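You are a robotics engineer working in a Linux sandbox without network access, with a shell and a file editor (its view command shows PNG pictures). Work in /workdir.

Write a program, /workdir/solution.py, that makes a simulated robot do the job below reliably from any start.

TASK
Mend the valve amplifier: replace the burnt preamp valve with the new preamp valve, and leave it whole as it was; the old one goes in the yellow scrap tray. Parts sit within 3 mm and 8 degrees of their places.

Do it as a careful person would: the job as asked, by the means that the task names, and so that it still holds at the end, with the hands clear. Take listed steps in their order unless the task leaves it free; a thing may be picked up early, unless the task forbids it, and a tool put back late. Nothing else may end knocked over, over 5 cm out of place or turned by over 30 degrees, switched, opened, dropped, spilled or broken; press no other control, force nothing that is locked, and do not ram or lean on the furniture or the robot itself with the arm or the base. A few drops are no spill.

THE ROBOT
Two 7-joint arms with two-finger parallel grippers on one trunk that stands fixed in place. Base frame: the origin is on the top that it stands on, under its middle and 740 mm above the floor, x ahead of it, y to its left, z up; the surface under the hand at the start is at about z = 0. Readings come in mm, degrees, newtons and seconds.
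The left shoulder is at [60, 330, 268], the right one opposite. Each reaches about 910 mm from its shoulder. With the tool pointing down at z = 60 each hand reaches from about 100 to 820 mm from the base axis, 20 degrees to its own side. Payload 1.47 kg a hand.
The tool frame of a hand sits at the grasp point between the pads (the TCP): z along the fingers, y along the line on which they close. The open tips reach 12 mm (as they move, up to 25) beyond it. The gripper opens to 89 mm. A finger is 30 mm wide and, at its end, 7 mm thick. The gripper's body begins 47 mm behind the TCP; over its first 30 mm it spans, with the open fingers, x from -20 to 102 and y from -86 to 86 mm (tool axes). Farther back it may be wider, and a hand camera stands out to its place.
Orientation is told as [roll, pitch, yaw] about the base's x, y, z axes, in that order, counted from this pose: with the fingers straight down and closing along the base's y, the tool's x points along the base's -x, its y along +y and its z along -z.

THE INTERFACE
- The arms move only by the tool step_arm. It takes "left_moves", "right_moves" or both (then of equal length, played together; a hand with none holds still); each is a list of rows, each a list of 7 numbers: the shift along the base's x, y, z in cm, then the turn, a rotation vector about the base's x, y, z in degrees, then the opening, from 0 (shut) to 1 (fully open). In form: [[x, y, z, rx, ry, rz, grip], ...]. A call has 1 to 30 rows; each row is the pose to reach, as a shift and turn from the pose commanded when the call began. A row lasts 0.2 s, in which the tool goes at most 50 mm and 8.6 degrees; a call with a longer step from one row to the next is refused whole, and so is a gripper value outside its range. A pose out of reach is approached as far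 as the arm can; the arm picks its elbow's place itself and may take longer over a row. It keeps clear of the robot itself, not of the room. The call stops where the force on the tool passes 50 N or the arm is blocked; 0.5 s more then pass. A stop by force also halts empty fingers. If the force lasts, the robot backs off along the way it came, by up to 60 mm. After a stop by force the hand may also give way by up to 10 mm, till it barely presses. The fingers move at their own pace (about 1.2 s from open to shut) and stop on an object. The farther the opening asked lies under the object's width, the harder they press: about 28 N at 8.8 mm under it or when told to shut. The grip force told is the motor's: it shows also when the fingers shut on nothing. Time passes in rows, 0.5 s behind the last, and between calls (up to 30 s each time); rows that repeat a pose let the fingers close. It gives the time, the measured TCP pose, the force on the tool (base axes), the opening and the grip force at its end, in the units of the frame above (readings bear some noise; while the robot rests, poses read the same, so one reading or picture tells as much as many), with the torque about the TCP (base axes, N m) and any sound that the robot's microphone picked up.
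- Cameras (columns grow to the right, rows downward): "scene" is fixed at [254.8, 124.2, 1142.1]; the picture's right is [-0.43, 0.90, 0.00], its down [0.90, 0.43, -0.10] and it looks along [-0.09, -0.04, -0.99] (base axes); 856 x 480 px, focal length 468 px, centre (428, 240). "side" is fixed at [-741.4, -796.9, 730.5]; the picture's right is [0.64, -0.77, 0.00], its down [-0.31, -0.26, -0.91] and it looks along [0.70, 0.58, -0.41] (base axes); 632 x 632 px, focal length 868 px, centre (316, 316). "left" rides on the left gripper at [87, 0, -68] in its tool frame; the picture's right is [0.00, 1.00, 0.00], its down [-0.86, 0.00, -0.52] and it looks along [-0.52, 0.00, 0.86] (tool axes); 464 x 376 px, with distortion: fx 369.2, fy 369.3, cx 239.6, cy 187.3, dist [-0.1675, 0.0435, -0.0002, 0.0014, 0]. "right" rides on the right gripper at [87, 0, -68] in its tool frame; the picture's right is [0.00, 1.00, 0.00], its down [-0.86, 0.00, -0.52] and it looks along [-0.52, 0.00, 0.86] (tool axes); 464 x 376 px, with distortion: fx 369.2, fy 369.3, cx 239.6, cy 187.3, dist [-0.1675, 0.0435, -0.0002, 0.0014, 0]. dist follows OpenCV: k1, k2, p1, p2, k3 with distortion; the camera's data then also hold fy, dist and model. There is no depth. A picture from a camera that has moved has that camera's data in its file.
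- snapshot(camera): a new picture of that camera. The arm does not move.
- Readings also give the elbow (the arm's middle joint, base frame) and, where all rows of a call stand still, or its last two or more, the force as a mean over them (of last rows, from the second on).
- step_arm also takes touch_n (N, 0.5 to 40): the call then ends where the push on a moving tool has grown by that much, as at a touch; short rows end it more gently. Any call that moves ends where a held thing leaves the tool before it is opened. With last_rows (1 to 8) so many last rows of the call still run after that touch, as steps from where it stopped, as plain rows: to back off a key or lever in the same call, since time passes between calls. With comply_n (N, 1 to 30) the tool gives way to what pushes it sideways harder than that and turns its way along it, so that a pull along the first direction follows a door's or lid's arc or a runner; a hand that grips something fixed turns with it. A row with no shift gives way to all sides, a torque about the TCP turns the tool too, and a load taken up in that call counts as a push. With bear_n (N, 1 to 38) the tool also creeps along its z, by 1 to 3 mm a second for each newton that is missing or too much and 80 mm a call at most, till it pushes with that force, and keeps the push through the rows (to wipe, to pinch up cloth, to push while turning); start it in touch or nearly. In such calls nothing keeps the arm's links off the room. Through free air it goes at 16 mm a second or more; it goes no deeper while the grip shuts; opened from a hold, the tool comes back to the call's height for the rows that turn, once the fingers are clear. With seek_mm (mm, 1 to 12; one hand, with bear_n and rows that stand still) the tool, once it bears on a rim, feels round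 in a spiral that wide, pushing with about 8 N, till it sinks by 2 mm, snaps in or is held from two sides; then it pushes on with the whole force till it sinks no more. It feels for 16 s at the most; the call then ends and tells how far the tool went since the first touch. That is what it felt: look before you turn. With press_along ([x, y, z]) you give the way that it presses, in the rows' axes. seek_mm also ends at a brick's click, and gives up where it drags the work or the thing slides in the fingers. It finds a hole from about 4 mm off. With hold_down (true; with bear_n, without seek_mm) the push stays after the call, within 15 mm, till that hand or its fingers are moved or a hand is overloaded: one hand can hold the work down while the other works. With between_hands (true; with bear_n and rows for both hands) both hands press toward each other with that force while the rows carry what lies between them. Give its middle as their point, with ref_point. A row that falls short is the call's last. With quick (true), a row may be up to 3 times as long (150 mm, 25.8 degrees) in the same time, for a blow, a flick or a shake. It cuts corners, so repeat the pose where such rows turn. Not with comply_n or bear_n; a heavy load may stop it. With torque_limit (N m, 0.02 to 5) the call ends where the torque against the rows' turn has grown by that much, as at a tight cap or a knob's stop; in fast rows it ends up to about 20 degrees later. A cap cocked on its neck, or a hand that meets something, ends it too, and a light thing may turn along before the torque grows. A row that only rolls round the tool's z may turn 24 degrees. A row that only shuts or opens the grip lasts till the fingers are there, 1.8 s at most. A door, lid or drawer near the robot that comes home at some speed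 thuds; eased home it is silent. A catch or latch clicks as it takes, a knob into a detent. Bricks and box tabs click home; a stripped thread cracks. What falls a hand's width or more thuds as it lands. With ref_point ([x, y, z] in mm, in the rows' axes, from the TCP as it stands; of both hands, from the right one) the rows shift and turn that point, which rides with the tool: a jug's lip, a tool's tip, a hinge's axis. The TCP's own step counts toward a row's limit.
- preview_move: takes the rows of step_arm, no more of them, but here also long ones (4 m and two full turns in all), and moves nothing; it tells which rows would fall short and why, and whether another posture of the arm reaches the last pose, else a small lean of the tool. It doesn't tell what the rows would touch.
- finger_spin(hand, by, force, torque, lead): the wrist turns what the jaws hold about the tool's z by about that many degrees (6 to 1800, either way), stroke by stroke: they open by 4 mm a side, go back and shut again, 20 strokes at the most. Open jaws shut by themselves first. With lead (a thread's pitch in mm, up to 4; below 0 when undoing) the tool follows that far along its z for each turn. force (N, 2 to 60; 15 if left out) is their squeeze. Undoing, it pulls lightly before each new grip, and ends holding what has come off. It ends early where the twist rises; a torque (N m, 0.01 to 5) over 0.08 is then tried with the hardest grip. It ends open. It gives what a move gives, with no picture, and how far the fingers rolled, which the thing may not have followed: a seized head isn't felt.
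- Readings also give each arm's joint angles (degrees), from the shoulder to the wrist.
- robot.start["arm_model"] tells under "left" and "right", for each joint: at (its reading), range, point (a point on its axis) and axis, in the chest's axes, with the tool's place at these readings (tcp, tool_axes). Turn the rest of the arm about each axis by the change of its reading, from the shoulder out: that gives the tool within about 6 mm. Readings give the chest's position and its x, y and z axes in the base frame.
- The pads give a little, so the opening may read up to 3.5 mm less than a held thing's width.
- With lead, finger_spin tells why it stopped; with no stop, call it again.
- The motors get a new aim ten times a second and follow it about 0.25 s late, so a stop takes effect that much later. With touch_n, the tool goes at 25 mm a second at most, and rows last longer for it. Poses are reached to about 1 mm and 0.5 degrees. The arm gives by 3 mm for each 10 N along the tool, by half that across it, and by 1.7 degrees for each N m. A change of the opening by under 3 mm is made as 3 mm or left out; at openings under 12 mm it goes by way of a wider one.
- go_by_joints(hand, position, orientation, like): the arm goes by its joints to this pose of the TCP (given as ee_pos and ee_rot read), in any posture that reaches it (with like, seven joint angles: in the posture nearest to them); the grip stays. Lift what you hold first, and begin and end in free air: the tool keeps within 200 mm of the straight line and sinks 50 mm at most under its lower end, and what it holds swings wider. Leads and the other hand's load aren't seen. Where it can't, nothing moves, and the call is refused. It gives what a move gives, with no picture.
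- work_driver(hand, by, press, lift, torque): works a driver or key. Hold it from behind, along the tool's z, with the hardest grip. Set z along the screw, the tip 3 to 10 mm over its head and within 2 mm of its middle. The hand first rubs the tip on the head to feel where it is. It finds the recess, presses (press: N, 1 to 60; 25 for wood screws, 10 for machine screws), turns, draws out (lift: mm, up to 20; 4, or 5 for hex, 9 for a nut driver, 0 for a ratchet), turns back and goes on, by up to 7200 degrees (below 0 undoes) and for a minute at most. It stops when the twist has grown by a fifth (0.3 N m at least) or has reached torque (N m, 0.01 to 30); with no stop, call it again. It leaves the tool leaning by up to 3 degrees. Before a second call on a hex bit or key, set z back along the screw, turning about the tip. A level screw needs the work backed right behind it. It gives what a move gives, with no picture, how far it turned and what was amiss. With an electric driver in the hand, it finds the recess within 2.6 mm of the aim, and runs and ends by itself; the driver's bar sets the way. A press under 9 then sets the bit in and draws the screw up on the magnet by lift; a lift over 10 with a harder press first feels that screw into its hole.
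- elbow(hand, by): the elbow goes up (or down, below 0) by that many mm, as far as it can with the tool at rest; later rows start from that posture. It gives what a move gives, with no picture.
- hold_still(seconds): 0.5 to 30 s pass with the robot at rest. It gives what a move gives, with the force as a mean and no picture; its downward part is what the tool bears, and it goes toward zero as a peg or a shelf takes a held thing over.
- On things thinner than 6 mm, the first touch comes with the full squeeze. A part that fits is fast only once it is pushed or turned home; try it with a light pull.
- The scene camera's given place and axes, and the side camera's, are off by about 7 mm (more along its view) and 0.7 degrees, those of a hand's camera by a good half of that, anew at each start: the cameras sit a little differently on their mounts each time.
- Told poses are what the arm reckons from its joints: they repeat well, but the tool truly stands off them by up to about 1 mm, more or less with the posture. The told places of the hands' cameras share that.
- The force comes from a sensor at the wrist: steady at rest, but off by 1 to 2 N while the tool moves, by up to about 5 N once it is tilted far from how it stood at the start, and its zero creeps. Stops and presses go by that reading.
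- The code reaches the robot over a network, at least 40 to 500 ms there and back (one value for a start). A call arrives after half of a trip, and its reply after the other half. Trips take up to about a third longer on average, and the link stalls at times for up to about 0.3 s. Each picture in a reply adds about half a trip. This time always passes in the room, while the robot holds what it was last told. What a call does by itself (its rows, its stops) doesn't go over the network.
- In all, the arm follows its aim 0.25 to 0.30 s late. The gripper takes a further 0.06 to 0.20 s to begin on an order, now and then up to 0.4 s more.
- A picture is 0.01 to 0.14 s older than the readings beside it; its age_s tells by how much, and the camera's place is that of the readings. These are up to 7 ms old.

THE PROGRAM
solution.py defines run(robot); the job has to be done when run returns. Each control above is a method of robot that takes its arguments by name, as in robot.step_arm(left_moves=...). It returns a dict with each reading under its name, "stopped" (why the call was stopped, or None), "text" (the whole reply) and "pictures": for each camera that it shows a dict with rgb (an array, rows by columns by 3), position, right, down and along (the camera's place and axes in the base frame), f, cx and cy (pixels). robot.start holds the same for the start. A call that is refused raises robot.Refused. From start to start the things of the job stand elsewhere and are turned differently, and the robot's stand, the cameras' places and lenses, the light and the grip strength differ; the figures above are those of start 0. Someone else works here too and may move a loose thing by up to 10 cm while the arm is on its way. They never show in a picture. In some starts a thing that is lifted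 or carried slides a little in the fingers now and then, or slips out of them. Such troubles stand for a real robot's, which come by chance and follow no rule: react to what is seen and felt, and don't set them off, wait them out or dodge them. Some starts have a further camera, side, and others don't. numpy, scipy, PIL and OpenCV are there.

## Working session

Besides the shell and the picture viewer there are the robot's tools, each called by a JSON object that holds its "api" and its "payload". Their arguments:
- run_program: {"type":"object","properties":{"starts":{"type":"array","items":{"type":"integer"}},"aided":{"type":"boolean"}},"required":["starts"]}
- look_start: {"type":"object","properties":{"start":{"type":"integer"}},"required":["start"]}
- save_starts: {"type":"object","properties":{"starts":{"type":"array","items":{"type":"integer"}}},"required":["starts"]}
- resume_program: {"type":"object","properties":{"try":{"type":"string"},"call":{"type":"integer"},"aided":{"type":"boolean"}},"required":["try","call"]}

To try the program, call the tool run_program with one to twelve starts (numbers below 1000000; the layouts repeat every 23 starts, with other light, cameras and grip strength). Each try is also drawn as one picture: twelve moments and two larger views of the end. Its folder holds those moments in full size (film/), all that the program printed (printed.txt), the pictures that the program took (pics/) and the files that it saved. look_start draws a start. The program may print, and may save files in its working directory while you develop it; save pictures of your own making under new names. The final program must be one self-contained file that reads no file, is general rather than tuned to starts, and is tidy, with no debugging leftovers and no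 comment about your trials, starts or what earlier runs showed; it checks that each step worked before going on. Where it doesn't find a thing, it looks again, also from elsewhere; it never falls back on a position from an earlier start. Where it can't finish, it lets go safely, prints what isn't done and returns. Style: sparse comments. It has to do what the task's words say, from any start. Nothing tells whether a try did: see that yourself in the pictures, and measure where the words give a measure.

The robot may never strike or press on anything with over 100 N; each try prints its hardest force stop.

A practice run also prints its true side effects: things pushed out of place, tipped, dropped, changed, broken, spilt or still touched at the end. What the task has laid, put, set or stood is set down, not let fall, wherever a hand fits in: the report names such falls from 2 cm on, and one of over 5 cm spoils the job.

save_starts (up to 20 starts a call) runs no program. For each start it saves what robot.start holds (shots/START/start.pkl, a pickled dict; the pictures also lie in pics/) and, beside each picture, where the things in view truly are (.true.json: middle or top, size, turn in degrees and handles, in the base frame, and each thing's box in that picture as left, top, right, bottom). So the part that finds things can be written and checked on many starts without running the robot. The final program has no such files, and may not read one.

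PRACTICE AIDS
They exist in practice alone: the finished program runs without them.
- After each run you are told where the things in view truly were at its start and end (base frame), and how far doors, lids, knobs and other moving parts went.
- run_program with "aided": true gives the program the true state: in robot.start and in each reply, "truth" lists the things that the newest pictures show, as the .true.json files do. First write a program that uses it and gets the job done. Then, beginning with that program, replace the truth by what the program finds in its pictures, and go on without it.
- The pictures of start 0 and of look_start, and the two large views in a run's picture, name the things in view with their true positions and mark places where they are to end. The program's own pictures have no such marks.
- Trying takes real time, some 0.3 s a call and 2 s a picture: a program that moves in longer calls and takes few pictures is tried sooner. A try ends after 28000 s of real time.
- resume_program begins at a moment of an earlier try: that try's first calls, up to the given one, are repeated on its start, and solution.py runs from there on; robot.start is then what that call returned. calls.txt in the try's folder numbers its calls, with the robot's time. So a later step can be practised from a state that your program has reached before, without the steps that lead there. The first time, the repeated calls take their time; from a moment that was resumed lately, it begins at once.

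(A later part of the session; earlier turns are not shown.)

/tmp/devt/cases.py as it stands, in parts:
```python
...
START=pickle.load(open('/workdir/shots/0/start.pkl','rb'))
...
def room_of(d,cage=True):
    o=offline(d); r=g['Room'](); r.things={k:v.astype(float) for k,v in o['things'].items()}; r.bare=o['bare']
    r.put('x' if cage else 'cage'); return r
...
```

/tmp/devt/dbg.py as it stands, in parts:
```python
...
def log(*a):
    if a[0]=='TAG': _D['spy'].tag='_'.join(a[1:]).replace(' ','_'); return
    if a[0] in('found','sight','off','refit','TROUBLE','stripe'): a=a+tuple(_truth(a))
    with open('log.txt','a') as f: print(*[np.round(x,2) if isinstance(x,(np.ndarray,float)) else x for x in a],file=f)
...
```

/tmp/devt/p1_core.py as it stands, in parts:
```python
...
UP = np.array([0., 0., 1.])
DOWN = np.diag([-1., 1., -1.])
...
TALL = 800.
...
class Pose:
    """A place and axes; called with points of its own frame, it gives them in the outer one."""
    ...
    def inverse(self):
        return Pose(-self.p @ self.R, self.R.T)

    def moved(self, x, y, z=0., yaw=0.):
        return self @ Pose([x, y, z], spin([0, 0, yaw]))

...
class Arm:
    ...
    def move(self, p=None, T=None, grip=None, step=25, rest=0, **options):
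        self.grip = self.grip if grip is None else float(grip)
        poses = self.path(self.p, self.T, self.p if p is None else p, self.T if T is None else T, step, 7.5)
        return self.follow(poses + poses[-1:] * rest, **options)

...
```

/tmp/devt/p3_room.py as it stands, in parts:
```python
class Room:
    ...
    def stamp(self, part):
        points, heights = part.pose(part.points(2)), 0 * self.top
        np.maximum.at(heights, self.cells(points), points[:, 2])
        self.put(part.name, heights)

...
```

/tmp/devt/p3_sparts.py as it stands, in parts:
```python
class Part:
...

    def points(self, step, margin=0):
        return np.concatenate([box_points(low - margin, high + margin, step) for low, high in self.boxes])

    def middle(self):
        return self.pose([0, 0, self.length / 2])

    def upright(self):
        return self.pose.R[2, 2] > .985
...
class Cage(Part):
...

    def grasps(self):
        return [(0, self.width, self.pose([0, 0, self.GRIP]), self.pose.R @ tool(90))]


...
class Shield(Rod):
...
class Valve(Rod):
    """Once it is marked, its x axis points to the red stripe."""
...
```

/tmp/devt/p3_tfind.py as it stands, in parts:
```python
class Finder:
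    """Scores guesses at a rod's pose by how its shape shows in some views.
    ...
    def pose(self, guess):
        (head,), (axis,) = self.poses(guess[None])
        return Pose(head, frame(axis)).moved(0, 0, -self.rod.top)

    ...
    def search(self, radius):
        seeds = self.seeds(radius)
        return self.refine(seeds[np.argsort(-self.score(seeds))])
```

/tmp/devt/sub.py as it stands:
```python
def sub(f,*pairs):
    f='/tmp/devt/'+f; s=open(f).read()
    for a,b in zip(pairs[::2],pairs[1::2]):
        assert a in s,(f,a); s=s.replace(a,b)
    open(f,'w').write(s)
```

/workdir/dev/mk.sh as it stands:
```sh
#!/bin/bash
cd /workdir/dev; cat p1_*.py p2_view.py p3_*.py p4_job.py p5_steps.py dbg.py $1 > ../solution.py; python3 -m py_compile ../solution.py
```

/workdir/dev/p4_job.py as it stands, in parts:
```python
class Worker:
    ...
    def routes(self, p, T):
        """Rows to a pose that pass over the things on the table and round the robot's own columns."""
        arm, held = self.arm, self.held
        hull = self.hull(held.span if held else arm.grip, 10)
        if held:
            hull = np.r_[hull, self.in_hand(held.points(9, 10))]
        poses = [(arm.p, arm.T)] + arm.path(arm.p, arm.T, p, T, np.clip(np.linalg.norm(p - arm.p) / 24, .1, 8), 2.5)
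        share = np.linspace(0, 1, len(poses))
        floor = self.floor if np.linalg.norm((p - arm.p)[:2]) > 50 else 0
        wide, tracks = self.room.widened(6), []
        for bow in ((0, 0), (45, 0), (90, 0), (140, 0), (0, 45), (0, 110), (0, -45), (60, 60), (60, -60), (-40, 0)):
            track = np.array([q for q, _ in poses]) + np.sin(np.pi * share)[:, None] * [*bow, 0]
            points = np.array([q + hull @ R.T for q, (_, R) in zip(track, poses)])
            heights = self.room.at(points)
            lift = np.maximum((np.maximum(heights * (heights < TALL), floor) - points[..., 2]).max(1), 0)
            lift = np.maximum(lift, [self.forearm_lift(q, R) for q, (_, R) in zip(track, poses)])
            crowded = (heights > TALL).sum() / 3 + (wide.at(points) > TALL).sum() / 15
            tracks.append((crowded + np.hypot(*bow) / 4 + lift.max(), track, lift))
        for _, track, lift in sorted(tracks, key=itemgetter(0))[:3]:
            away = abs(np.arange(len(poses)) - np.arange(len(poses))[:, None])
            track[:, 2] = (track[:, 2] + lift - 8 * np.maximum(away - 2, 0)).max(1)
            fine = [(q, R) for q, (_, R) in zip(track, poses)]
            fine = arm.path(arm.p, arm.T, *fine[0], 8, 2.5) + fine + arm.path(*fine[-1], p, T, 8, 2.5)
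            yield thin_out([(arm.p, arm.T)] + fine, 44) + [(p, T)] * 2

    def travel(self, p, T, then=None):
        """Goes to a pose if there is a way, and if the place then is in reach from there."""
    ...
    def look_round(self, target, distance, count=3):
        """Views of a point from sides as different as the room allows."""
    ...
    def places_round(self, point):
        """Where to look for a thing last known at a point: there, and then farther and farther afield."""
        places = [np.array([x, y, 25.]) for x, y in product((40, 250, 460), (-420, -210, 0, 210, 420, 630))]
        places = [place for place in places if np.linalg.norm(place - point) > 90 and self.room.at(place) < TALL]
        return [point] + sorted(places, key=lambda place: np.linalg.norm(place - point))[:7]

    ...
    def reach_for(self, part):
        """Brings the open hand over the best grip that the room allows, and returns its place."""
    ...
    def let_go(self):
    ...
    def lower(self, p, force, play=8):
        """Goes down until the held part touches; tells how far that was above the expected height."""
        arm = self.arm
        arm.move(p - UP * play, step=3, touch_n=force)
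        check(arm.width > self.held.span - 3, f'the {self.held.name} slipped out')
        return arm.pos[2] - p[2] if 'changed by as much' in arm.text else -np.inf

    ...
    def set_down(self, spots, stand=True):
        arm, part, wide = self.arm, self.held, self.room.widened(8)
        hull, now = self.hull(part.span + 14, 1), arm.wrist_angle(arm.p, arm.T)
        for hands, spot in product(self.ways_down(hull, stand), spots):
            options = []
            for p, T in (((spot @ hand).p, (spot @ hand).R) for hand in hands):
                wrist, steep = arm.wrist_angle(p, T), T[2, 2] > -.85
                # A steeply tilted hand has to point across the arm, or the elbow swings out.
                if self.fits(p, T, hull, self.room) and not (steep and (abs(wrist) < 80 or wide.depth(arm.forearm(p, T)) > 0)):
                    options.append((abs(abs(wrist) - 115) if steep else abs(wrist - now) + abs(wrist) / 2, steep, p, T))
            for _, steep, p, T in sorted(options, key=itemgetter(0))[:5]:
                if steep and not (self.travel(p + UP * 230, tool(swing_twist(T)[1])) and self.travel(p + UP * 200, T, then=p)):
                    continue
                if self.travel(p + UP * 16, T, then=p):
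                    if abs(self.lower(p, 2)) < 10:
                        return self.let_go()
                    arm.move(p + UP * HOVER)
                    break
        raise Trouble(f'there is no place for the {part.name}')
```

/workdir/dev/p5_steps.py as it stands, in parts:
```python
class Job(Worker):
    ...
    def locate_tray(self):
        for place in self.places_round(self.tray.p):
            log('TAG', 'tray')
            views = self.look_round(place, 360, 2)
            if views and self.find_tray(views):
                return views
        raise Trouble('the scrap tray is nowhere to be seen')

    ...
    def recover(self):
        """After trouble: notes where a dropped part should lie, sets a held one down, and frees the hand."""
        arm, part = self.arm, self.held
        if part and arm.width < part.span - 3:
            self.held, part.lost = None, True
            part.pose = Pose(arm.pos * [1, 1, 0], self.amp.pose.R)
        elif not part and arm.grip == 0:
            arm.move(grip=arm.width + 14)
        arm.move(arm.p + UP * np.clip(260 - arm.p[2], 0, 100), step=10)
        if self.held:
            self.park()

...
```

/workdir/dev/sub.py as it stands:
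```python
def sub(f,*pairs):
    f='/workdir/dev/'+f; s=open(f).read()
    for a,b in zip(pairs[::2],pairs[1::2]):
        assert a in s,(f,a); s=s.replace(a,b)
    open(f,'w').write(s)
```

```bash
cd /workdir/runs; python3 - <<'E'
import glob,re
for f in sorted(glob.glob('02[3-8]*/log.txt')+glob.glob('030*/log.txt')):
    out=[]
    for l in open(f):
        if 'touch_n' in l and 'changed by as much' in l or ('touch_n' in l and 'stopped in row' in l):
            z=float(re.search(r't [\d.]+ \[[^,]*, [^,]*, ([^\]]*)\]',l).group(1)); w=float(re.search(r' w ([\d.]+)',l).group(1))
            if w<27: out.append(('C' if w<14 else 'v' if w<23 else 'S')+'%.0f'%z)
        elif 'left the tool' in l: out.append('SLIP')
        elif l.startswith('DROP'): out.append('drop')
    print(f[:11],' '.join(out[:14]))
E
```

```text
023_start26 C116 S53 v52 v48 v105 S106 C182
023_start27 C115 S53 v53 v116 S40 S40 S39 S39
023_start28 C116 S53 v52
023_start29 C116 S54 v52 v105 S39 S40 S40 S39
023_start31 C116 S54 v52 v106 v115 v117 v116
023_start41 C116 S53 v52
024_start27 SLIP C115 S54 v51 v117 S110 SLIP C178
024_start28 C135 C116 S52 v52 v45
024_start29 C116 S53 v53 v116 S119 C177
024_start41 C115 S53 v52 v32 v30
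025_start28 C116 S59 v52 v42 v117 S117 C178
025_start41 C116 S53 v53 v32 v31 v117 S118 C187
025_start42 C116 S53 v52 v32 v117 S112 SLIP SLIP C177
026_start46 SLIP C115 S53 v53 v47 v118 S112 C189 C176
026_start47 C115 S53 v52 v117 S112 C188
026_start48 C116 S53 v52 v48 v117 S118 C178
026_start49 C116 S53 v52 v48 v118 S112 C178
026_start53 C116 S53 v52 v48 v119 S134 S113 C177
026_start54 SLIP C115 S53 v52 v117 S112 C177
027_start78 C116 S53 v53 v117 SLIP
027_start79 C115 S53 v53 v117 S112 C177
027_start80 C116 S53 v52 v48 v117 S118 C178
027_start81 C116 S53 v52 v48 v118 S118 C184
027_start82 C116 S53 v52 v117 S111 SLIP C176
027_start83 C116 S53 v52 v48 v118 S112 C178
028_start78 C116 S52 v52 v117 S112 C178
028_start84 C123 S53 v53 v117 S119 C180
028_start85 C116 S54 v52 v48 v117 S119 C178
028_start86 C116 S53 v53 v48 v117 S117 C188
028_start89 C120 S53 v52 v49 v116 S154 S112 C201 C183
028_start90 C116 S52 v52 v116 S111 C178
028_start91 C117 S53 v52 v47 v117 S112 C178
030_start0/ C116 S53 drop v52 drop v69 v33 v118 S118 SLIP SLIP C177
030_start1/ C119 drop
030_start2/ C116 S52 drop
030_start3/ C123 S53 v53 drop v49 v117 drop S70 S69 S68 S68 S68 S68 S67
030_start4/ C116 S53 drop SLIP
030_start6/ C116 drop
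030_start7/ C115 S52 drop v33 v50 drop v32 v117 S115 C185
030_start8/ SLIP C115 S53 drop SLIP
```

```bash
cd /workdir/dev; mkdir -p old/c; cp p*.py old/c/; python3 - <<'E'
from sub import sub
sub('p4_job.py','''            lift = np.maximum((np.maximum(heights * (heights < TALL), floor) - points[..., 2]).max(1), 0)
''','''            lift = np.maximum((np.maximum(heights * (heights < TALL) + sag, floor) - points[..., 2]).max(1), 0)
''','''        floor = self.floor if np.linalg.norm((p - arm.p)[:2]) > 50 else 0
''','''        floor, sag = self.floor * (np.linalg.norm((p - arm.p)[:2]) > 50), 14 if held else 0
''','''                if self.travel(p + UP * 16, T, then=p):
                    if abs(self.lower(p, 2)) < 10:
                        return self.let_go()
''','''                if self.travel(p + UP * 26, T, then=p):
                    slid = self.lower(p, 2)
                    if -10 < slid < 26:
                        self.in_hand = Pose(-UP @ T * max(slid - 2, 0)) @ self.in_hand
                        return self.let_go()
''')
sub('p5_steps.py','''        for place in self.places_round(self.tray.p):
            log('TAG', 'tray')
            views = self.look_round(place, 360, 2)
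''','''        for i, place in enumerate([self.tray.p] + self.places_round(self.tray.p)):
            log('TAG', 'tray')
            views = self.look_round(place, 360 if i else 270, 1 if self.held else 2)
''','''        arm.move(arm.p + UP * np.clip(260 - arm.p[2], 0, 100), step=10)
''','''        if self.shield.lost and np.linalg.norm((self.shield.pose.p - self.socket.pose.p)[:2]) < 20:
            self.shield.pose, self.shield.lost = self.socket.pose.moved(0, 0, 0, 180), False
        arm.move(arm.p + UP * np.clip(260 - arm.p[2], 0, 100), step=10)
''')
E
cat t_opt.py; cat ds.py; tail -3 /tmp/train_v.txt; pgrep -af train2
```

```text
from cases import *
globals().update({k:v for k,v in g.items() if k!='log'})
import time
def show(d,part,X,n=14):
    job=Job(types.SimpleNamespace(start=START)); job.room=room_of(d,False)
    f=Finder(part,[],job.room,np.zeros(3)); part.pose=f.pose(np.array(X,float)); print(d,part.name,X)
    seen=[]
    job.arm.move=lambda **k: setattr(job.arm,'grip',k['grip'])
    def travel(p,T,then):
        L=part.pose.inverse()@Pose(then,T); seen.append((job.arm.grip,part.span,then.round(1).tolist(),Rotation.from_matrix(T@DOWN).as_euler('xyz',degrees=True).round().tolist(),L.p.round(1).tolist())); return False
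    job.travel=travel; t=time.time()
    try: job.reach_for(part)
    except Trouble: pass
    print(len(seen),'%.1fs'%(time.time()-t))
    for s in seen[:n]: print('  ',s)
if __name__=='__main__':
    show('023_start41',Valve('new valve'),[23.2,-216.5,0,184.9,90],30)
    show('023_start41',Valve('new valve'),[23.2,-218.4,0,188.3,90],10)
    show('023_start28',Valve('new valve'),[112.2,-131.7,0,96,37.3],6)
    show('023_start28',Valve('new valve'),[250,-131.7,0,96,0],3)
    show('023_start28',Shield(),[300,200,0,96,0],3)
    show('023_start28',Shield(),[300,200,0,96,90],3)
import pickle,glob,numpy as np,cv2,sys
sys.path.insert(0,'/workdir/dev')
from cam import Cam
from mont import mont
def shots(d,tags=None):
    d=glob.glob('/workdir/runs/'+d)[0]; out=[]
    for p in pickle.load(open(d+'/pics.pkl','rb')):
        if tags and p['tag'] not in tags: continue
        if p['cam']!='left' and not tags: continue
        q=dict(p['pic']); q['rgb']=cv2.imread(f"{d}/v{p['n']:03d}_{p['tag']}.png")[...,::-1].copy()
        p['pic']=q; p['c']=Cam(q); p['run']=d.split('/')[-1]
        p['t']={t['name']+('_top' if 'top' in t else ''):t for t in p['truth'] or []}
        out.append(p)
    return out
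def crop(p,X,mm=45,size=220,gain=1.6,img=None):
    c=p['c']; u,v=c.px(X)[0]; r=mm*369/np.linalg.norm(np.array(X)-c.o); s=size/(2*r)
    M=np.array([[s,0,size/2-s*u],[0,s,size/2-s*v]])
    im=cv2.warpAffine(c.rgb if img is None else img,M,(size,size),flags=cv2.INTER_CUBIC)
    return np.clip(im*float(gain),0,255).astype(np.uint8)
FULL=['008_start1','009_start3','009_start7','009_start10','009_start13','009_start16']
ALL=FULL+['009_start5','009_start18','009_start19']
import os
def lib(*parts):
    g={}
    exec(''.join(open(f'/workdir/dev/{p}.py').read() for p in parts),g); return g
def told_of(d):
    n=int(d.split('start')[1]); s=pickle.load(open(f'/workdir/shots/{n}/start.pkl','rb')); return s
def draw(view,curves,gain=1.5,scale=2,col=(0,255,0)):
    im=cv2.resize(np.clip(view.rgb*gain,0,255).astype(np.uint8),None,fx=scale,fy=scale,interpolation=cv2.INTER_CUBIC)
    for pts in curves:
        for u,v in view.pixel(pts):
            if abs(u)<2000 and abs(v)<2000: cv2.circle(im,(int((u+.5)*scale*16-8),int((v+.5)*scale*16-8)),16,col,-1,cv2.LINE_AA,4)
    return im
TOLD=(np.array([86.5,0,-68.]),np.array([[0,1,0],[-.8560,0,-.5170],[-.5170,0,.8560]]).T)
def view_of(g,p,mount=TOLD):
    q=p['pic']; T=np.array([q[k] for k in('right','down','along')]).T@TOLD[1].T
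    return g['View'](q,np.array(p['pos'],float),T,mount,p['w'])
def views_of(g,d,tags=None):
    S=shots(d); m=g['measure_mount']([p['pic'] for p in S if p['w']>88 and p['tag'] in('survey','vfar','cage')],TOLD)
    out=[]
    for p in S:
        if tags is None or p['tag'] in tags:
            v=view_of(g,p,m); v.info=p; out.append(v)
    return out
7953 sh -c python3 train2.py v 4 > /tmp/train_v.txt 2>&1; python3 train2.py s 2 > /tmp/train_s.txt 2>&1
```

```bash
cd /workdir/dev; python3 - <<'E'
from sub import sub
sub('p3_sparts.py','''    def grasps(self):
        """Cost, width, place''','''    def points(self, step, margin=0):
        points = super().points(step, margin)
        points[:, :2] /= np.maximum(np.linalg.norm(points[:, :2], axis=1, keepdims=True) / (self.width / 2 + margin), 1)
        return points

    def grasps(self):
        """Cost, width, place''')
E
grep -h "^found" ../runs/030_start{2,6,4,8}/log.txt | cut -c1-120; cat > t_clut.py <<'E'
from t_opt import *
import t_opt
def show2(d,part,X,valve=None,n=3):
    job=Job(types.SimpleNamespace(start=START)); job.room=room_of(d,False)
    if valve is not None: job.old.pose=Pose(valve); job.room.stamp(job.old)
    f=Finder(part,[],job.room,np.zeros(3)); part.pose=f.pose(np.array(X,float))
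    seen=[]
    job.arm.move=lambda **k: setattr(job.arm,'grip',k['grip'])
    def travel(p,T,then):
        L=part.pose.inverse()@Pose(then,T); seen.append((job.arm.grip,part.span,then.round(1).tolist(),Rotation.from_matrix(T@DOWN).as_euler('xyz',degrees=True).round().tolist(),L.p.round(1).tolist())); return False
    job.travel=travel; t=time.time()
    try: job.reach_for(part)
    except Trouble: pass
    if n: print(d,part.name,X,len(seen),'%.1fs'%(time.time()-t))
    for s in seen[:n]: print('  ',s)
    return seen
if __name__=='__main__':
    show2('030_start6',Shield(),[159,155,60,0,0],[135,126,62])
    show2('030_start4',Valve('burnt valve'),[158.5,107.3,60,278.7,90])
    show2('030_start2',Valve('burnt valve'),[185,-222,0,186,90])
E
OMP_NUM_THREADS=1 python3 t_clut.py
```

```text
found [ 184.5  -220.58    0.    177.29   90.  ] 2.57 | T [197.0, -221.0, 11.0] -84.0 90
found [160.77 157.14  60.    -2.97   0.  ] 3.05 | T [159.0, 155.0, 89.0] -75.0 0
found [158.54 107.29  60.   278.68  90.  ] 2.9 | T [158.0, 120.0, 71.0] -169.0 90
found [160.14 106.65  60.   281.9   90.  ] 3.42 | T [158.0, 120.0, 71.0] -169.0 90
found [179.32 -61.6   60.    13.49   0.  ] -7.61 | T [122.0, 116.0, 71.0] -160.0 90
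found [117.21 128.66  60.   109.13  90.  ] 1.95 | T [122.0, 116.0, 71.0] -160.0 90
found [157.1  -40.01  60.    65.24  83.66] 0.61 | T [152.0, -52.0, 71.0] 160.0 90
030_start6 shield [159, 155, 60, 0, 0] 5 1.0s
   (37, 26, [159.0, 155.0, 111.0], [0.0, 0.0, 18.0], [0.0, 0.0, 51.0])
   (37, 26, [159.0, 155.0, 111.0], [0.0, 0.0, -162.0], [0.0, 0.0, 51.0])
   (34, 26, [159.0, 155.0, 111.0], [0.0, 0.0, 18.0], [0.0, 0.0, 51.0])
030_start4 burnt valve [158.5, 107.3, 60, 278.7, 90] 4 0.4s
   (29, 21, [151.1, 111.7, 90.9], [-18.0, 0.0, 99.0], [-20.4, -6.6, 34.0])
   (np.float64(62.0), np.float64(54.0), [159.9, 120.2, 89.2], [0.0, 10.0, 9.0], [-18.7, 3.3, 27.0])
   (np.float64(62.0), np.float64(54.0), [159.9, 120.2, 89.2], [0.0, -10.0, -171.0], [-18.7, 3.3, 27.0])
030_start2 burnt valve [185, -222, 0, 186, 90] 0 0.4s
```

```bash
cd /workdir/dev; ./mk.sh ""
```

```text
(no output)
```

{"api": "run_program", "payload": {"starts": [200,201,202,203,204,205,206,207,208,209,210,212], "aided": true}}

```text
start 200: the program ran to its end; ended at 403 s after 221 calls; force stops 0; side effects: none; picture: runs/031_start200/film.png
truly, at the start (base frame, mm): new preamp valve middle [156.0, -268.0, 27.0], turned -16.0 degrees; valve cage middle [135.0, 20.0, 115.0], turned -90.0 degrees; yellow scrap tray top [265.0, -332.0, 4.0], turned 90.0 degrees; amplifier leaflet middle [456.0, 192.0, 133.0], turned -95.0 degrees; blue harness lead middle [449.0, -169.0, 2.0]; blue mini plug middle [374.0, -152.0, 5.0], turned 90.0 degrees; blue mini plug middle [374.0, -188.0, 5.0], turned 90.0 degrees; valve amplifier middle [158.0, 20.0, 59.0], turned -90.0 degrees; blue mini plug middle [374.0, -222.0, 5.0], turned 90.0 degrees; blue harness lead middle [449.0, -239.0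, 2.0]; yellow scrap tray middle [265.0, -332.0, 13.0], turned -90.0 degrees; blue mini plug middle [374.0, -258.0, 5.0], turned 90.0 degrees; blue mini plug middle [374.0, -292.0, 5.0], turned 90.0 degrees; blue mini plug middle [374.0, -328.0, 5.0], turned 90.0 degrees
truly, at the end (base frame, mm): new preamp valve middle [135.0, 76.0, 89.0], turned -91.0 degrees; valve cage middle [135.0, 20.0, 115.0], turned -90.0 degrees; burnt preamp valve middle [266.0, -333.0, 31.0], turned -87.0 degrees; yellow scrap tray top [265.0, -332.0, 4.0], turned 90.0 degrees; valve amplifier middle [158.0, 20.0, 59.0], turned -90.0 degrees; spare valve board middle [100.0, -210.0, 11.0], turned -90.0 degrees; amplifier leaflet middle [456.0, 192.0, 133.0], turned -95.0 degrees; blue mini plug middle [374.0, -152.0, 5.0], turned 90.0 degrees; blue mini plug middle [374.0, -188.0, 5.0], turned 90.0 degrees
Trouble: the cage did not come up.
Trouble: the arm was stopped on its way.
The amplifier is mended.

start 201: the program ran to its end; ended at 352 s after 183 calls; force stops 0; side effects: none; picture: runs/031_start201/film.png
truly, at the start (base frame, mm): new preamp valve middle [131.0, -238.0, 39.0], turned 111.0 degrees; rectifier valve middle [135.0, -36.0, 96.0], turned -90.0 degrees; valve cage middle [135.0, 20.0, 115.0], turned -90.0 degrees; yellow scrap tray top [265.0, -332.0, 4.0], turned 90.0 degrees; blue mini plug middle [374.0, -328.0, 5.0], turned 90.0 degrees; blue harness lead middle [449.0, -310.0, 2.0]; blue mini plug middle [374.0, -292.0, 5.0], turned 90.0 degrees; blue mini plug middle [374.0, -258.0, 5.0], turned 90.0 degrees; yellow scrap tray middle [265.0, -332.0, 13.0], turned -90.0 degrees; amplifier leaflet middle [445.0, 134.0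, 133.0], turned -94.0 degrees; blue harness lead middle [449.0, -240.0, 2.0]; blue mini plug middle [374.0, -222.0, 5.0], turned 90.0 degrees; blue mini plug middle [374.0, -188.0, 5.0], turned 90.0 degrees; blue harness lead middle [449.0, -170.0, 2.0]; blue mini plug middle [374.0, -152.0, 5.0], turned 90.0 degrees; valve amplifier middle [158.0, 20.0, 59.0], turned -90.0 degrees
truly, at the end (base frame, mm): new preamp valve middle [135.0, 76.0, 89.0], turned -90.0 degrees; rectifier valve middle [135.0, -36.0, 96.0], turned -90.0 degrees; valve cage middle [135.0, 20.0, 115.0], turned -90.0 degrees; burnt preamp valve middle [264.0, -333.0, 31.0], turned -104.0 degrees; yellow scrap tray top [265.0, -332.0, 4.0], turned 90.0 degrees; valve amplifier middle [158.0, 20.0, 59.0], turned -90.0 degrees; spare valve board middle [116.0, -203.0, 11.0], turned -80.0 degrees; amplifier leaflet middle [445.0, 134.0, 133.0], turned -94.0 degrees; blue mini plug middle [374.0, -188.0, 5.0], turned 90.0 degrees
The amplifier is mended.

start 202: the program ran to its end; ended at 470 s after 301 calls; force stops 0; side effects: none; picture: runs/031_start202/film.png
truly, at the start (base frame, mm): new preamp valve middle [35.0, -217.0, 10.0], turned 95.0 degrees; power valve middle [135.0, 20.0, 100.0], turned -90.0 degrees; rectifier valve middle [135.0, -36.0, 96.0], turned -90.0 degrees; valve shield middle [135.0, 76.0, 89.0], turned -90.0 degrees; valve cage middle [135.0, 20.0, 115.0], turned -90.0 degrees; yellow scrap tray top [265.0, -332.0, 4.0], turned 90.0 degrees; amplifier leaflet middle [447.0, 123.0, 133.0], turned -94.0 degrees; valve amplifier middle [158.0, 20.0, 59.0], turned -90.0 degrees; blue mini plug middle [374.0, -292.0, 5.0], turned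 90.0 degrees; blue mini plug middle [374.0, -328.0, 5.0], turned 90.0 degrees; blue mini plug middle [374.0, -258.0, 5.0], turned 90.0 degrees; yellow scrap tray middle [265.0, -332.0, 13.0], turned -90.0 degrees; blue mini plug middle [374.0, -222.0, 5.0], turned 90.0 degrees; blue mini plug middle [374.0, -152.0, 5.0], turned 90.0 degrees; blue harness lead middle [449.0, -309.0, 2.0]; blue mini plug middle [374.0, -188.0, 5.0], turned 90.0 degrees
truly, at the end (base frame, mm): new preamp valve middle [135.0, 76.0, 89.0], turned -89.0 degrees; power valve middle [135.0, 20.0, 100.0], turned -90.0 degrees; rectifier valve middle [135.0, -36.0, 96.0], turned -90.0 degrees; valve shield middle [135.0, 76.0, 89.0], turned -75.0 degrees; valve cage middle [201.0, 487.0, 33.0], turned -89.0 degrees; burnt preamp valve middle [268.0, -334.0, 31.0], turned -92.0 degrees; yellow scrap tray top [265.0, -332.0, 4.0], turned 90.0 degrees; red mini plug middle [374.0, 582.0, 5.0], turned 90.0 degrees; red mini plug middle [374.0, 548.0, 5.0], turned 90.0 degrees; red mini plug middle [374.0, 618.0, 5.0], turned 90.0 degrees; red mini plug middle [374.0, 512.0, 5.0], turned 90.0 degrees; red mini plug middle [374.0, 651.0, 5.0], turned 90.0 degrees; red harness lead middle [449.0, 600.0, 2.0]; red harness lead middle [449.0, 530.0, 2.0]
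Trouble: the cage did not come up.
Trouble: the cage did not come up.
Trouble: the cage is not to be seen standing anywhere.
Trouble: the cage is not to be seen standing anywhere.
Not done: put the cage back.

start 203: the program ran to its end; ended at 407 s after 242 calls; force stops 0; side effects: none; picture: runs/031_start203/film.png
truly, at the start (base frame, mm): new preamp valve middle [195.0, -240.0, 10.0], turned 97.0 degrees; power valve middle [135.0, 20.0, 100.0], turned -90.0 degrees; rectifier valve middle [135.0, -36.0, 96.0], turned -90.0 degrees; valve cage middle [135.0, 20.0, 115.0], turned -90.0 degrees; yellow scrap tray top [265.0, -332.0, 4.0], turned 90.0 degrees; amplifier leaflet middle [443.0, 84.0, 133.0], turned -87.0 degrees; blue mini plug middle [374.0, -258.0, 5.0], turned 90.0 degrees; blue mini plug middle [374.0, -222.0, 5.0], turned 90.0 degrees; yellow scrap tray middle [265.0, -332.0, 13.0], turned -90.0 degrees; blue mini plug middle [374.0, -292.0, 5.0], turned 90.0 degrees; blue mini plug middle [374.0, -188.0, 5.0], turned 90.0 degrees; blue mini plug middle [374.0, -328.0, 5.0], turned 90.0 degrees; valve amplifier middle [158.0, 20.0, 59.0], turned -90.0 degrees; blue mini plug middle [374.0, -152.0, 5.0], turned 90.0 degrees
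truly, at the end (base frame, mm): new preamp valve middle [135.0, 76.0, 89.0], turned -91.0 degrees; power valve middle [135.0, 20.0, 100.0], turned -90.0 degrees; rectifier valve middle [135.0, -36.0, 96.0], turned -90.0 degrees; valve cage middle [135.0, 20.0, 115.0], turned -90.0 degrees; burnt preamp valve middle [269.0, -334.0, 31.0], turned -85.0 degrees; yellow scrap tray top [265.0, -332.0, 4.0], turned 90.0 degrees; valve amplifier middle [158.0, 20.0, 59.0], turned -90.0 degrees; amplifier leaflet middle [443.0, 84.0, 133.0], turned -87.0 degrees; spare valve board middle [102.0, -213.0, 11.0], turned -91.0 degrees; blue mini plug middle [374.0, -152.0, 5.0], turned 90.0 degrees; blue mini plug middle [374.0, -188.0, 5.0], turned 90.0 degrees
Trouble: the cage did not come up.
Trouble: the cage did not come up.
The amplifier is mended.

start 204: the program ran to its end; ended at 289 s after 181 calls; force stops 0; side effects: none; picture: runs/031_start204/film.png
truly, at the start (base frame, mm): new preamp valve middle [108.0, -210.0, 27.0], turned 6.0 degrees; valve cage middle [135.0, 70.0, 115.0], turned -90.0 degrees; yellow scrap tray top [265.0, -282.0, 4.0], turned 90.0 degrees; amplifier leaflet middle [444.0, 186.0, 133.0], turned -93.0 degrees; blue mini plug middle [374.0, -172.0, 5.0], turned 90.0 degrees; blue mini plug middle [374.0, -138.0, 5.0], turned 90.0 degrees; blue mini plug middle [374.0, -208.0, 5.0], turned 90.0 degrees; blue mini plug middle [374.0, -102.0, 5.0], turned 90.0 degrees; blue mini plug middle [374.0, -242.0, 5.0], turned 90.0 degrees; valve amplifier middle [158.0, 70.0, 59.0], turned -90.0 degrees; blue harness lead middle [449.0, -189.0, 2.0]; blue harness lead middle [449.0, -119.0, 2.0]; blue mini plug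 middle [374.0, -278.0, 5.0], turned 90.0 degrees
truly, at the end (base frame, mm): new preamp valve middle [135.0, 126.0, 89.0], turned -89.0 degrees; valve cage middle [135.0, 70.0, 115.0], turned -90.0 degrees; burnt preamp valve middle [266.0, -282.0, 31.0], turned -88.0 degrees; yellow scrap tray top [265.0, -282.0, 4.0], turned 90.0 degrees; valve amplifier middle [158.0, 70.0, 59.0], turned -90.0 degrees; spare valve board middle [116.0, -149.0, 11.0], turned -98.0 degrees; amplifier leaflet middle [444.0, 186.0, 133.0], turned -93.0 degrees; blue mini plug middle [374.0, -102.0, 5.0], turned 90.0 degrees; blue mini plug middle [374.0, -138.0, 5.0], turned 90.0 degrees
The amplifier is mended.

start 205: the program ran to its end; ended at 267 s after 170 calls; force stops 0; side effects: none; picture: runs/031_start205/film.png
truly, at the start (base frame, mm): new preamp valve middle [146.0, -201.0, 39.0], turned 45.0 degrees; rectifier valve middle [135.0, -36.0, 96.0], turned -90.0 degrees; valve cage middle [135.0, 20.0, 115.0], turned -90.0 degrees; yellow scrap tray top [265.0, -332.0, 4.0], turned 90.0 degrees; amplifier leaflet middle [464.0, 131.0, 133.0], turned -85.0 degrees; blue mini plug middle [374.0, -292.0, 5.0], turned 90.0 degrees; blue mini plug middle [374.0, -258.0, 5.0], turned 90.0 degrees; blue mini plug middle [374.0, -328.0, 5.0], turned 90.0 degrees; blue mini plug middle [374.0, -222.0, 5.0], turned 90.0 degrees; blue mini plug middle [374.0, -188.0, 5.0], turned 90.0 degrees; blue harness lead middle [449.0, -309.0, 2.0]; yellow scrap tray middle [265.0, -332.0, 13.0], turned -90.0 degrees; blue harness lead middle [449.0, -239.0, 2.0]; blue mini plug middle [374.0, -152.0, 5.0], turned 90.0 degrees; blue harness lead middle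 [449.0, -169.0, 2.0]; valve amplifier middle [158.0, 20.0, 59.0], turned -90.0 degrees
truly, at the end (base frame, mm): new preamp valve middle [135.0, 76.0, 89.0], turned -89.0 degrees; rectifier valve middle [135.0, -36.0, 96.0], turned -90.0 degrees; valve cage middle [135.0, 20.0, 115.0], turned -90.0 degrees; burnt preamp valve middle [268.0, -332.0, 31.0], turned -88.0 degrees; yellow scrap tray top [265.0, -332.0, 4.0], turned 90.0 degrees; valve amplifier middle [158.0, 20.0, 59.0], turned -90.0 degrees; spare valve board middle [110.0, -197.0, 11.0], turned -89.0 degrees; amplifier leaflet middle [464.0, 131.0, 133.0], turned -85.0 degrees; blue mini plug middle [374.0, -152.0, 5.0], turned 90.0 degrees; blue mini plug middle [374.0, -188.0, 5.0], turned 90.0 degrees
The amplifier is mended.

start 206: the program ran to its end; ended at 317 s after 182 calls; force stops 0; side effects: none; picture: runs/031_start206/film.png
truly, at the start (base frame, mm): new preamp valve middle [156.0, -260.0, 39.0], turned 83.0 degrees; power valve middle [135.0, 20.0, 100.0], turned -90.0 degrees; rectifier valve middle [135.0, -36.0, 96.0], turned -90.0 degrees; valve shield middle [135.0, 76.0, 89.0], turned -90.0 degrees; valve cage middle [135.0, 20.0, 115.0], turned -90.0 degrees; yellow scrap tray top [265.0, -332.0, 4.0], turned 90.0 degrees; amplifier leaflet middle [459.0, 124.0, 133.0], turned -87.0 degrees; valve amplifier middle [158.0, 20.0, 59.0], turned -90.0 degrees; blue mini plug middle [374.0, -152.0, 5.0], turned 90.0 degrees; blue mini plug middle [374.0, -328.0, 5.0], turned 90.0 degrees; blue mini plug middle [374.0, -292.0, 5.0], turned 90.0 degrees; blue mini plug middle [374.0, -258.0, 5.0], turned 90.0 degrees; yellow scrap tray middle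 [265.0, -332.0, 13.0], turned -90.0 degrees; blue harness lead middle [449.0, -169.0, 2.0]; blue mini plug middle [374.0, -222.0, 5.0], turned 90.0 degrees; blue mini plug middle [374.0, -188.0, 5.0], turned 90.0 degrees
truly, at the end (base frame, mm): new preamp valve middle [135.0, 76.0, 89.0], turned -91.0 degrees; power valve middle [135.0, 20.0, 100.0], turned -90.0 degrees; rectifier valve middle [135.0, -36.0, 96.0], turned -90.0 degrees; valve shield middle [135.0, 76.0, 89.0], turned -100.0 degrees; valve cage middle [135.0, 20.0, 115.0], turned -90.0 degrees; burnt preamp valve middle [269.0, -332.0, 31.0], turned -103.0 degrees; yellow scrap tray top [265.0, -332.0, 4.0], turned 90.0 degrees; valve amplifier middle [158.0, 20.0, 59.0], turned -90.0 degrees; spare valve board middle [130.0, -218.0, 11.0], turned -85.0 degrees; amplifier leaflet middle [459.0, 124.0, 133.0], turned -87.0 degrees; blue mini plug middle [374.0, -152.0, 5.0], turned 90.0 degrees; blue mini plug middle [374.0, -188.0, 5.0], turned 90.0 degrees
The amplifier is mended.

start 207: the program ran to its end; ended at 453 s after 246 calls; force stops 0; side effects: none; picture: runs/031_start207/film.png
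truly, at the start (base frame, mm): new preamp valve middle [107.0, -235.0, 39.0], turned -140.0 degrees; valve cage middle [135.0, 20.0, 115.0], turned -90.0 degrees; yellow scrap tray top [265.0, -332.0, 4.0], turned 90.0 degrees; amplifier leaflet middle [458.0, 176.0, 133.0], turned -109.0 degrees; blue mini plug middle [374.0, -328.0, 5.0], turned 90.0 degrees; blue mini plug middle [374.0, -292.0, 5.0], turned 90.0 degrees; blue harness lead middle [449.0, -310.0, 2.0]; yellow scrap tray middle [265.0, -332.0, 13.0], turned -90.0 degrees; blue mini plug middle [374.0, -258.0, 5.0], turned 90.0 degrees; blue mini plug middle [374.0, -222.0, 5.0], turned 90.0 degrees; blue harness lead middle [449.0, -240.0, 2.0]; blue mini plug middle [374.0, -188.0, 5.0], turned 90.0 degrees; blue harness lead middle [449.0, -170.0, 2.0]; blue mini plug middle [374.0, -152.0, 5.0], turned 90.0 degrees; valve amplifier middle [158.0, 20.0, 59.0], turned -90.0 degrees
truly, at the end (base frame, mm): new preamp valve middle [135.0, 76.0, 89.0], turned -91.0 degrees; valve cage middle [135.0, 20.0, 115.0], turned -90.0 degrees; burnt preamp valve middle [267.0, -334.0, 31.0], turned -88.0 degrees; yellow scrap tray top [265.0, -332.0, 4.0], turned 90.0 degrees; valve amplifier middle [158.0, 20.0, 59.0], turned -90.0 degrees; spare valve board middle [111.0, -202.0, 11.0], turned -77.0 degrees; amplifier leaflet middle [458.0, 176.0, 133.0], turned -109.0 degrees; blue mini plug middle [374.0, -152.0, 5.0], turned 90.0 degrees; blue mini plug middle [374.0, -188.0, 5.0], turned 90.0 degrees
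Trouble: the arm was stopped on its way.
The amplifier is mended.

start 208: the program ran to its end; ended at 238 s after 154 calls; force stops 0; side effects: none; picture: runs/031_start208/film.png
truly, at the start (base frame, mm): new preamp valve middle [131.0, -202.0, 39.0], turned -113.0 degrees; power valve middle [135.0, 20.0, 100.0], turned -90.0 degrees; rectifier valve middle [135.0, -36.0, 96.0], turned -90.0 degrees; valve shield middle [135.0, 76.0, 89.0], turned -90.0 degrees; valve cage middle [135.0, 20.0, 115.0], turned -90.0 degrees; yellow scrap tray top [265.0, -332.0, 4.0], turned 90.0 degrees; amplifier leaflet middle [460.0, 140.0, 133.0], turned -88.0 degrees; valve amplifier middle [158.0, 20.0, 59.0], turned -90.0 degrees; blue mini plug middle [374.0, -152.0, 5.0], turned 90.0 degrees; blue harness lead middle [449.0, -170.0, 2.0]; blue mini plug middle [374.0, -188.0, 5.0], turned 90.0 degrees; blue mini plug middle [374.0, -222.0, 5.0], turned 90.0 degrees; blue harness lead middle [449.0, -240.0, 2.0]; blue mini plug middle [374.0, -258.0, 5.0], turned 90.0 degrees; blue mini plug middle [374.0, -292.0, 5.0], turned 90.0 degrees
truly, at the end (base frame, mm): new preamp valve middle [135.0, 76.0, 89.0], turned -91.0 degrees; power valve middle [135.0, 20.0, 100.0], turned -90.0 degrees; rectifier valve middle [135.0, -36.0, 96.0], turned -90.0 degrees; valve shield middle [135.0, 76.0, 89.0], turned -90.0 degrees; valve cage middle [135.0, 20.0, 115.0], turned -90.0 degrees; burnt preamp valve middle [267.0, -333.0, 31.0], turned -72.0 degrees; yellow scrap tray top [265.0, -332.0, 4.0], turned 90.0 degrees; valve amplifier middle [158.0, 20.0, 59.0], turned -90.0 degrees; spare valve board middle [88.0, -197.0, 11.0], turned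 -93.0 degrees; amplifier leaflet middle [460.0, 140.0, 133.0], turned -88.0 degrees; blue mini plug middle [374.0, -188.0, 5.0], turned 90.0 degrees
The amplifier is mended.

start 209: the program ran to its end; ended at 326 s after 198 calls; force stops 0; side effects: none; picture: runs/031_start209/film.png
truly, at the start (base frame, mm): new preamp valve middle [115.0, -221.0, 39.0], turned 76.0 degrees; power valve middle [135.0, 70.0, 100.0], turned -90.0 degrees; rectifier valve middle [135.0, 14.0, 96.0], turned -90.0 degrees; valve shield middle [135.0, 126.0, 89.0], turned -90.0 degrees; valve cage middle [135.0, 70.0, 115.0], turned -90.0 degrees; yellow scrap tray top [265.0, -282.0, 4.0], turned 90.0 degrees; amplifier leaflet middle [466.0, 230.0, 133.0], turned -84.0 degrees; blue mini plug middle [374.0, -138.0, 5.0], turned 90.0 degrees; blue mini plug middle [374.0, -102.0, 5.0], turned 90.0 degrees; blue mini plug middle [374.0, -172.0, 5.0], turned 90.0 degrees; blue mini plug middle [374.0, -208.0, 5.0], turned 90.0 degrees; blue harness lead middle [449.0, -120.0, 2.0]; blue harness lead middle [449.0, -190.0, 2.0]; blue mini plug middle [374.0, -242.0, 5.0], turned 90.0 degrees; blue mini plug middle [374.0, -278.0, 5.0], turned 90.0 degrees; blue harness lead middle [449.0, -260.0, 2.0]
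truly, at the end (base frame, mm): new preamp valve middle [135.0, 126.0, 89.0], turned -92.0 degrees; power valve middle [135.0, 70.0, 100.0], turned -90.0 degrees; rectifier valve middle [135.0, 14.0, 96.0], turned -90.0 degrees; valve shield middle [135.0, 126.0, 89.0], turned -84.0 degrees; valve cage middle [135.0, 70.0, 115.0], turned -90.0 degrees; burnt preamp valve middle [267.0, -282.0, 31.0], turned -92.0 degrees; yellow scrap tray top [265.0, -282.0, 4.0], turned 90.0 degrees; valve amplifier middle [158.0, 70.0, 59.0], turned -90.0 degrees; spare valve board middle [127.0, -186.0, 11.0], turned -105.0 degrees; blue mini plug middle [374.0, -102.0, 5.0], turned 90.0 degrees; amplifier leaflet middle [466.0, 230.0, 133.0], turned -84.0 degrees; blue mini plug middle [374.0, -138.0, 5.0], turned 90.0 degrees
The amplifier is mended.

start 210: the program ran to its end; ended at 395 s after 205 calls; force stops 0; side effects: none; picture: runs/031_start210/film.png
truly, at the start (base frame, mm): new preamp valve middle [148.0, -101.0, 27.0], turned -39.0 degrees; power valve middle [135.0, 70.0, 100.0], turned -90.0 degrees; rectifier valve middle [135.0, 14.0, 96.0], turned -90.0 degrees; valve shield middle [135.0, 126.0, 89.0], turned -90.0 degrees; valve cage middle [135.0, 70.0, 115.0], turned -90.0 degrees; yellow scrap tray top [265.0, -282.0, 4.0], turned 90.0 degrees; amplifier leaflet middle [450.0, 165.0, 133.0], turned -97.0 degrees; blue mini plug middle [374.0, -102.0, 5.0], turned 90.0 degrees; blue mini plug middle [374.0, -138.0, 5.0], turned 90.0 degrees; blue mini plug middle [374.0, -172.0, 5.0], turned 90.0 degrees; blue harness lead middle [449.0, -120.0, 2.0]; blue mini plug middle [374.0, -208.0, 5.0], turned 90.0 degrees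; valve amplifier middle [158.0, 70.0, 59.0], turned -90.0 degrees; blue harness lead middle [449.0, -190.0, 2.0]; blue mini plug middle [374.0, -242.0, 5.0], turned 90.0 degrees; blue mini plug middle [374.0, -278.0, 5.0], turned 90.0 degrees
truly, at the end (base frame, mm): new preamp valve middle [136.0, 126.0, 89.0], turned -89.0 degrees; power valve middle [135.0, 69.0, 100.0], turned -90.0 degrees; rectifier valve middle [135.0, 14.0, 96.0], turned -90.0 degrees; valve shield middle [135.0, 126.0, 89.0], turned -98.0 degrees; valve cage middle [135.0, 70.0, 115.0], turned -90.0 degrees; burnt preamp valve middle [268.0, -282.0, 31.0], turned -78.0 degrees; yellow scrap tray top [265.0, -282.0, 4.0], turned 90.0 degrees; valve amplifier middle [158.0, 70.0, 59.0], turned -90.0 degrees; spare valve board middle [92.0, -160.0, 11.0], turned -92.0 degrees; amplifier leaflet middle [450.0, 165.0, 133.0], turned -97.0 degrees; blue mini plug middle [374.0, -138.0, 5.0], turned 90.0 degrees
Trouble: the arm was stopped on its way.
The amplifier is mended.

start 212: the program ran to its end; ended at 451 s after 234 calls; force stops 0; side effects: none; picture: runs/031_start212/film.png
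truly, at the start (base frame, mm): new preamp valve middle [112.0, -139.0, 24.0], turned 14.0 degrees; power valve middle [135.0, 20.0, 100.0], turned -90.0 degrees; rectifier valve middle [135.0, -36.0, 96.0], turned -90.0 degrees; valve shield middle [135.0, 76.0, 89.0], turned -90.0 degrees; valve cage middle [135.0, 20.0, 115.0], turned -90.0 degrees; yellow scrap tray top [265.0, -332.0, 4.0], turned 90.0 degrees; amplifier leaflet middle [443.0, 118.0, 133.0], turned -92.0 degrees; valve amplifier middle [158.0, 20.0, 59.0], turned -90.0 degrees; blue mini plug middle [374.0, -152.0, 5.0], turned 90.0 degrees; blue harness lead middle [449.0, -170.0, 2.0]; blue mini plug middle [374.0, -188.0, 5.0], turned 90.0 degrees; blue mini plug middle [374.0, -222.0, 5.0], turned 90.0 degrees; blue harness lead middle [449.0, -240.0, 2.0]
truly, at the end (base frame, mm): new preamp valve middle [135.0, 76.0, 89.0], turned -91.0 degrees; power valve middle [135.0, 20.0, 100.0], turned -90.0 degrees; rectifier valve middle [135.0, -36.0, 96.0], turned -90.0 degrees; valve shield middle [135.0, 76.0, 89.0], turned -78.0 degrees; valve cage middle [135.0, 20.0, 115.0], turned -90.0 degrees; burnt preamp valve middle [266.0, -334.0, 31.0], turned -88.0 degrees; yellow scrap tray top [265.0, -332.0, 4.0], turned 90.0 degrees; valve amplifier middle [158.0, 20.0, 59.0], turned -90.0 degrees; spare valve board middle [88.0, -213.0, 11.0], turned -89.0 degrees; amplifier leaflet middle [443.0, 118.0, 133.0], turned -92.0 degrees; blue mini plug middle [374.0, -152.0, 5.0], turned 90.0 degrees; blue mini plug middle [374.0, -188.0, 5.0], turned 90.0 degrees
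Trouble: the socket is out of reach.
The amplifier is mended.
```

```bash
cd /workdir/dev; grep -c leant ../runs/031*/log.txt | grep -v ":0"; grep -n "TROUBLE\|left the tool" ../runs/031*/log.txt | sed -E 's/ M \[[^]]*\]//; s/ J \[[^]]*\]//; s/the commanded pose.*//; s/, /,/g; s/..\/runs\/031_start//; s/\/log.txt//; s/\(left hand\): the held thing//' | cut -c1-170; cat /tmp/train_v.txt | cut -c1-150 | tail -40
```

```text
200:32:27 step l t 46.2 [135.1,19.6,275.8] [0.1,0.0,89.9] F [-0.4,0.1,-0.5] w 0.0  ['heard: pop','stopped in row 18  left the tool; 
200:33:TROUBLE the cage did not come up | T [135.0,20.0,116.0] -90.0 0
200:207:190 step l t 344.0 [232.7,283.7,247.2] [0.0,-0.3,89.6] F [-0.1,0.0,-0.1] w 0.0  ['heard: thud','stopped in row 6  left the tool; 
200:208:TROUBLE the arm was stopped on its way | T [259.0,383.0,55.0] -90.0 0
202:214:204 step l t 334.0 [291.0,489.6,164.3] [-0.1,-0.1,90.2] F [0.2,0.5,0.9] w 0.0  ['head pan,tilt: [-5.8,70.3]','stopped in row 12  left the tool; 
202:215:TROUBLE the cage did not come up | T [290.0,489.0,55.0] -90.0 0
202:234:223 step l t 362.4 [290.6,488.2,215.7] [0.0,0.0,90.5] F [0.0,0.4,0.5] w 0.0  ['head pan,tilt: [-5.8,70.3]','stopped in row 18  left the tool; 
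202:235:TROUBLE the cage did not come up | T [198.0,487.0,35.0] -89.0 93
202:270:TROUBLE the cage is not to be seen standing anywhere | T [201.0,487.0,33.0] -89.0 90
202:305:TROUBLE the cage is not to be seen standing anywhere | T [201.0,487.0,33.0] -89.0 90
203:32:27 step l t 39.7 [135.5,19.7,223.8] [-0.1,0.1,90.1] F [0.3,-0.1,-0.4] w 0.0  ['heard: pop','stopped in row 12  left the tool; 
203:33:TROUBLE the cage did not come up | T [135.0,20.0,115.0] -90.0 0
203:219:204 step l t 338.8 [290.8,488.3,151.6] [-0.2,0.1,90.0] F [0.5,-0.3,-0.2] w 0.0  ['stopped in row 11  left the tool; 
203:220:TROUBLE the cage did not come up | T [291.0,489.0,55.0] -90.0 0
207:48:44 step l t 78.5 [286.1,238.1,96.8] [0.2,0.0,60.1] F [-0.3,-0.4,0.1] w 0.0  ['head pan,tilt: [-13.3,66.5]','stopped in row 11  left the tool; 
207:49:TROUBLE the arm was stopped on its way | T [283.0,265.0,13.0] -34.0 90
210:33:29 step l t 53.3 [254.5,531.4,142.2] [0.0,0.0,90.0] F [0.2,0.2,-0.2] w 0.0  ['stopped in row 19  left the tool; 
210:34:TROUBLE the arm was stopped on its way | T [256.0,531.0,55.0] -90.0 0
212:138:TROUBLE the socket is out of reach | T [162.0,652.0,57.0] -84.0 1
```

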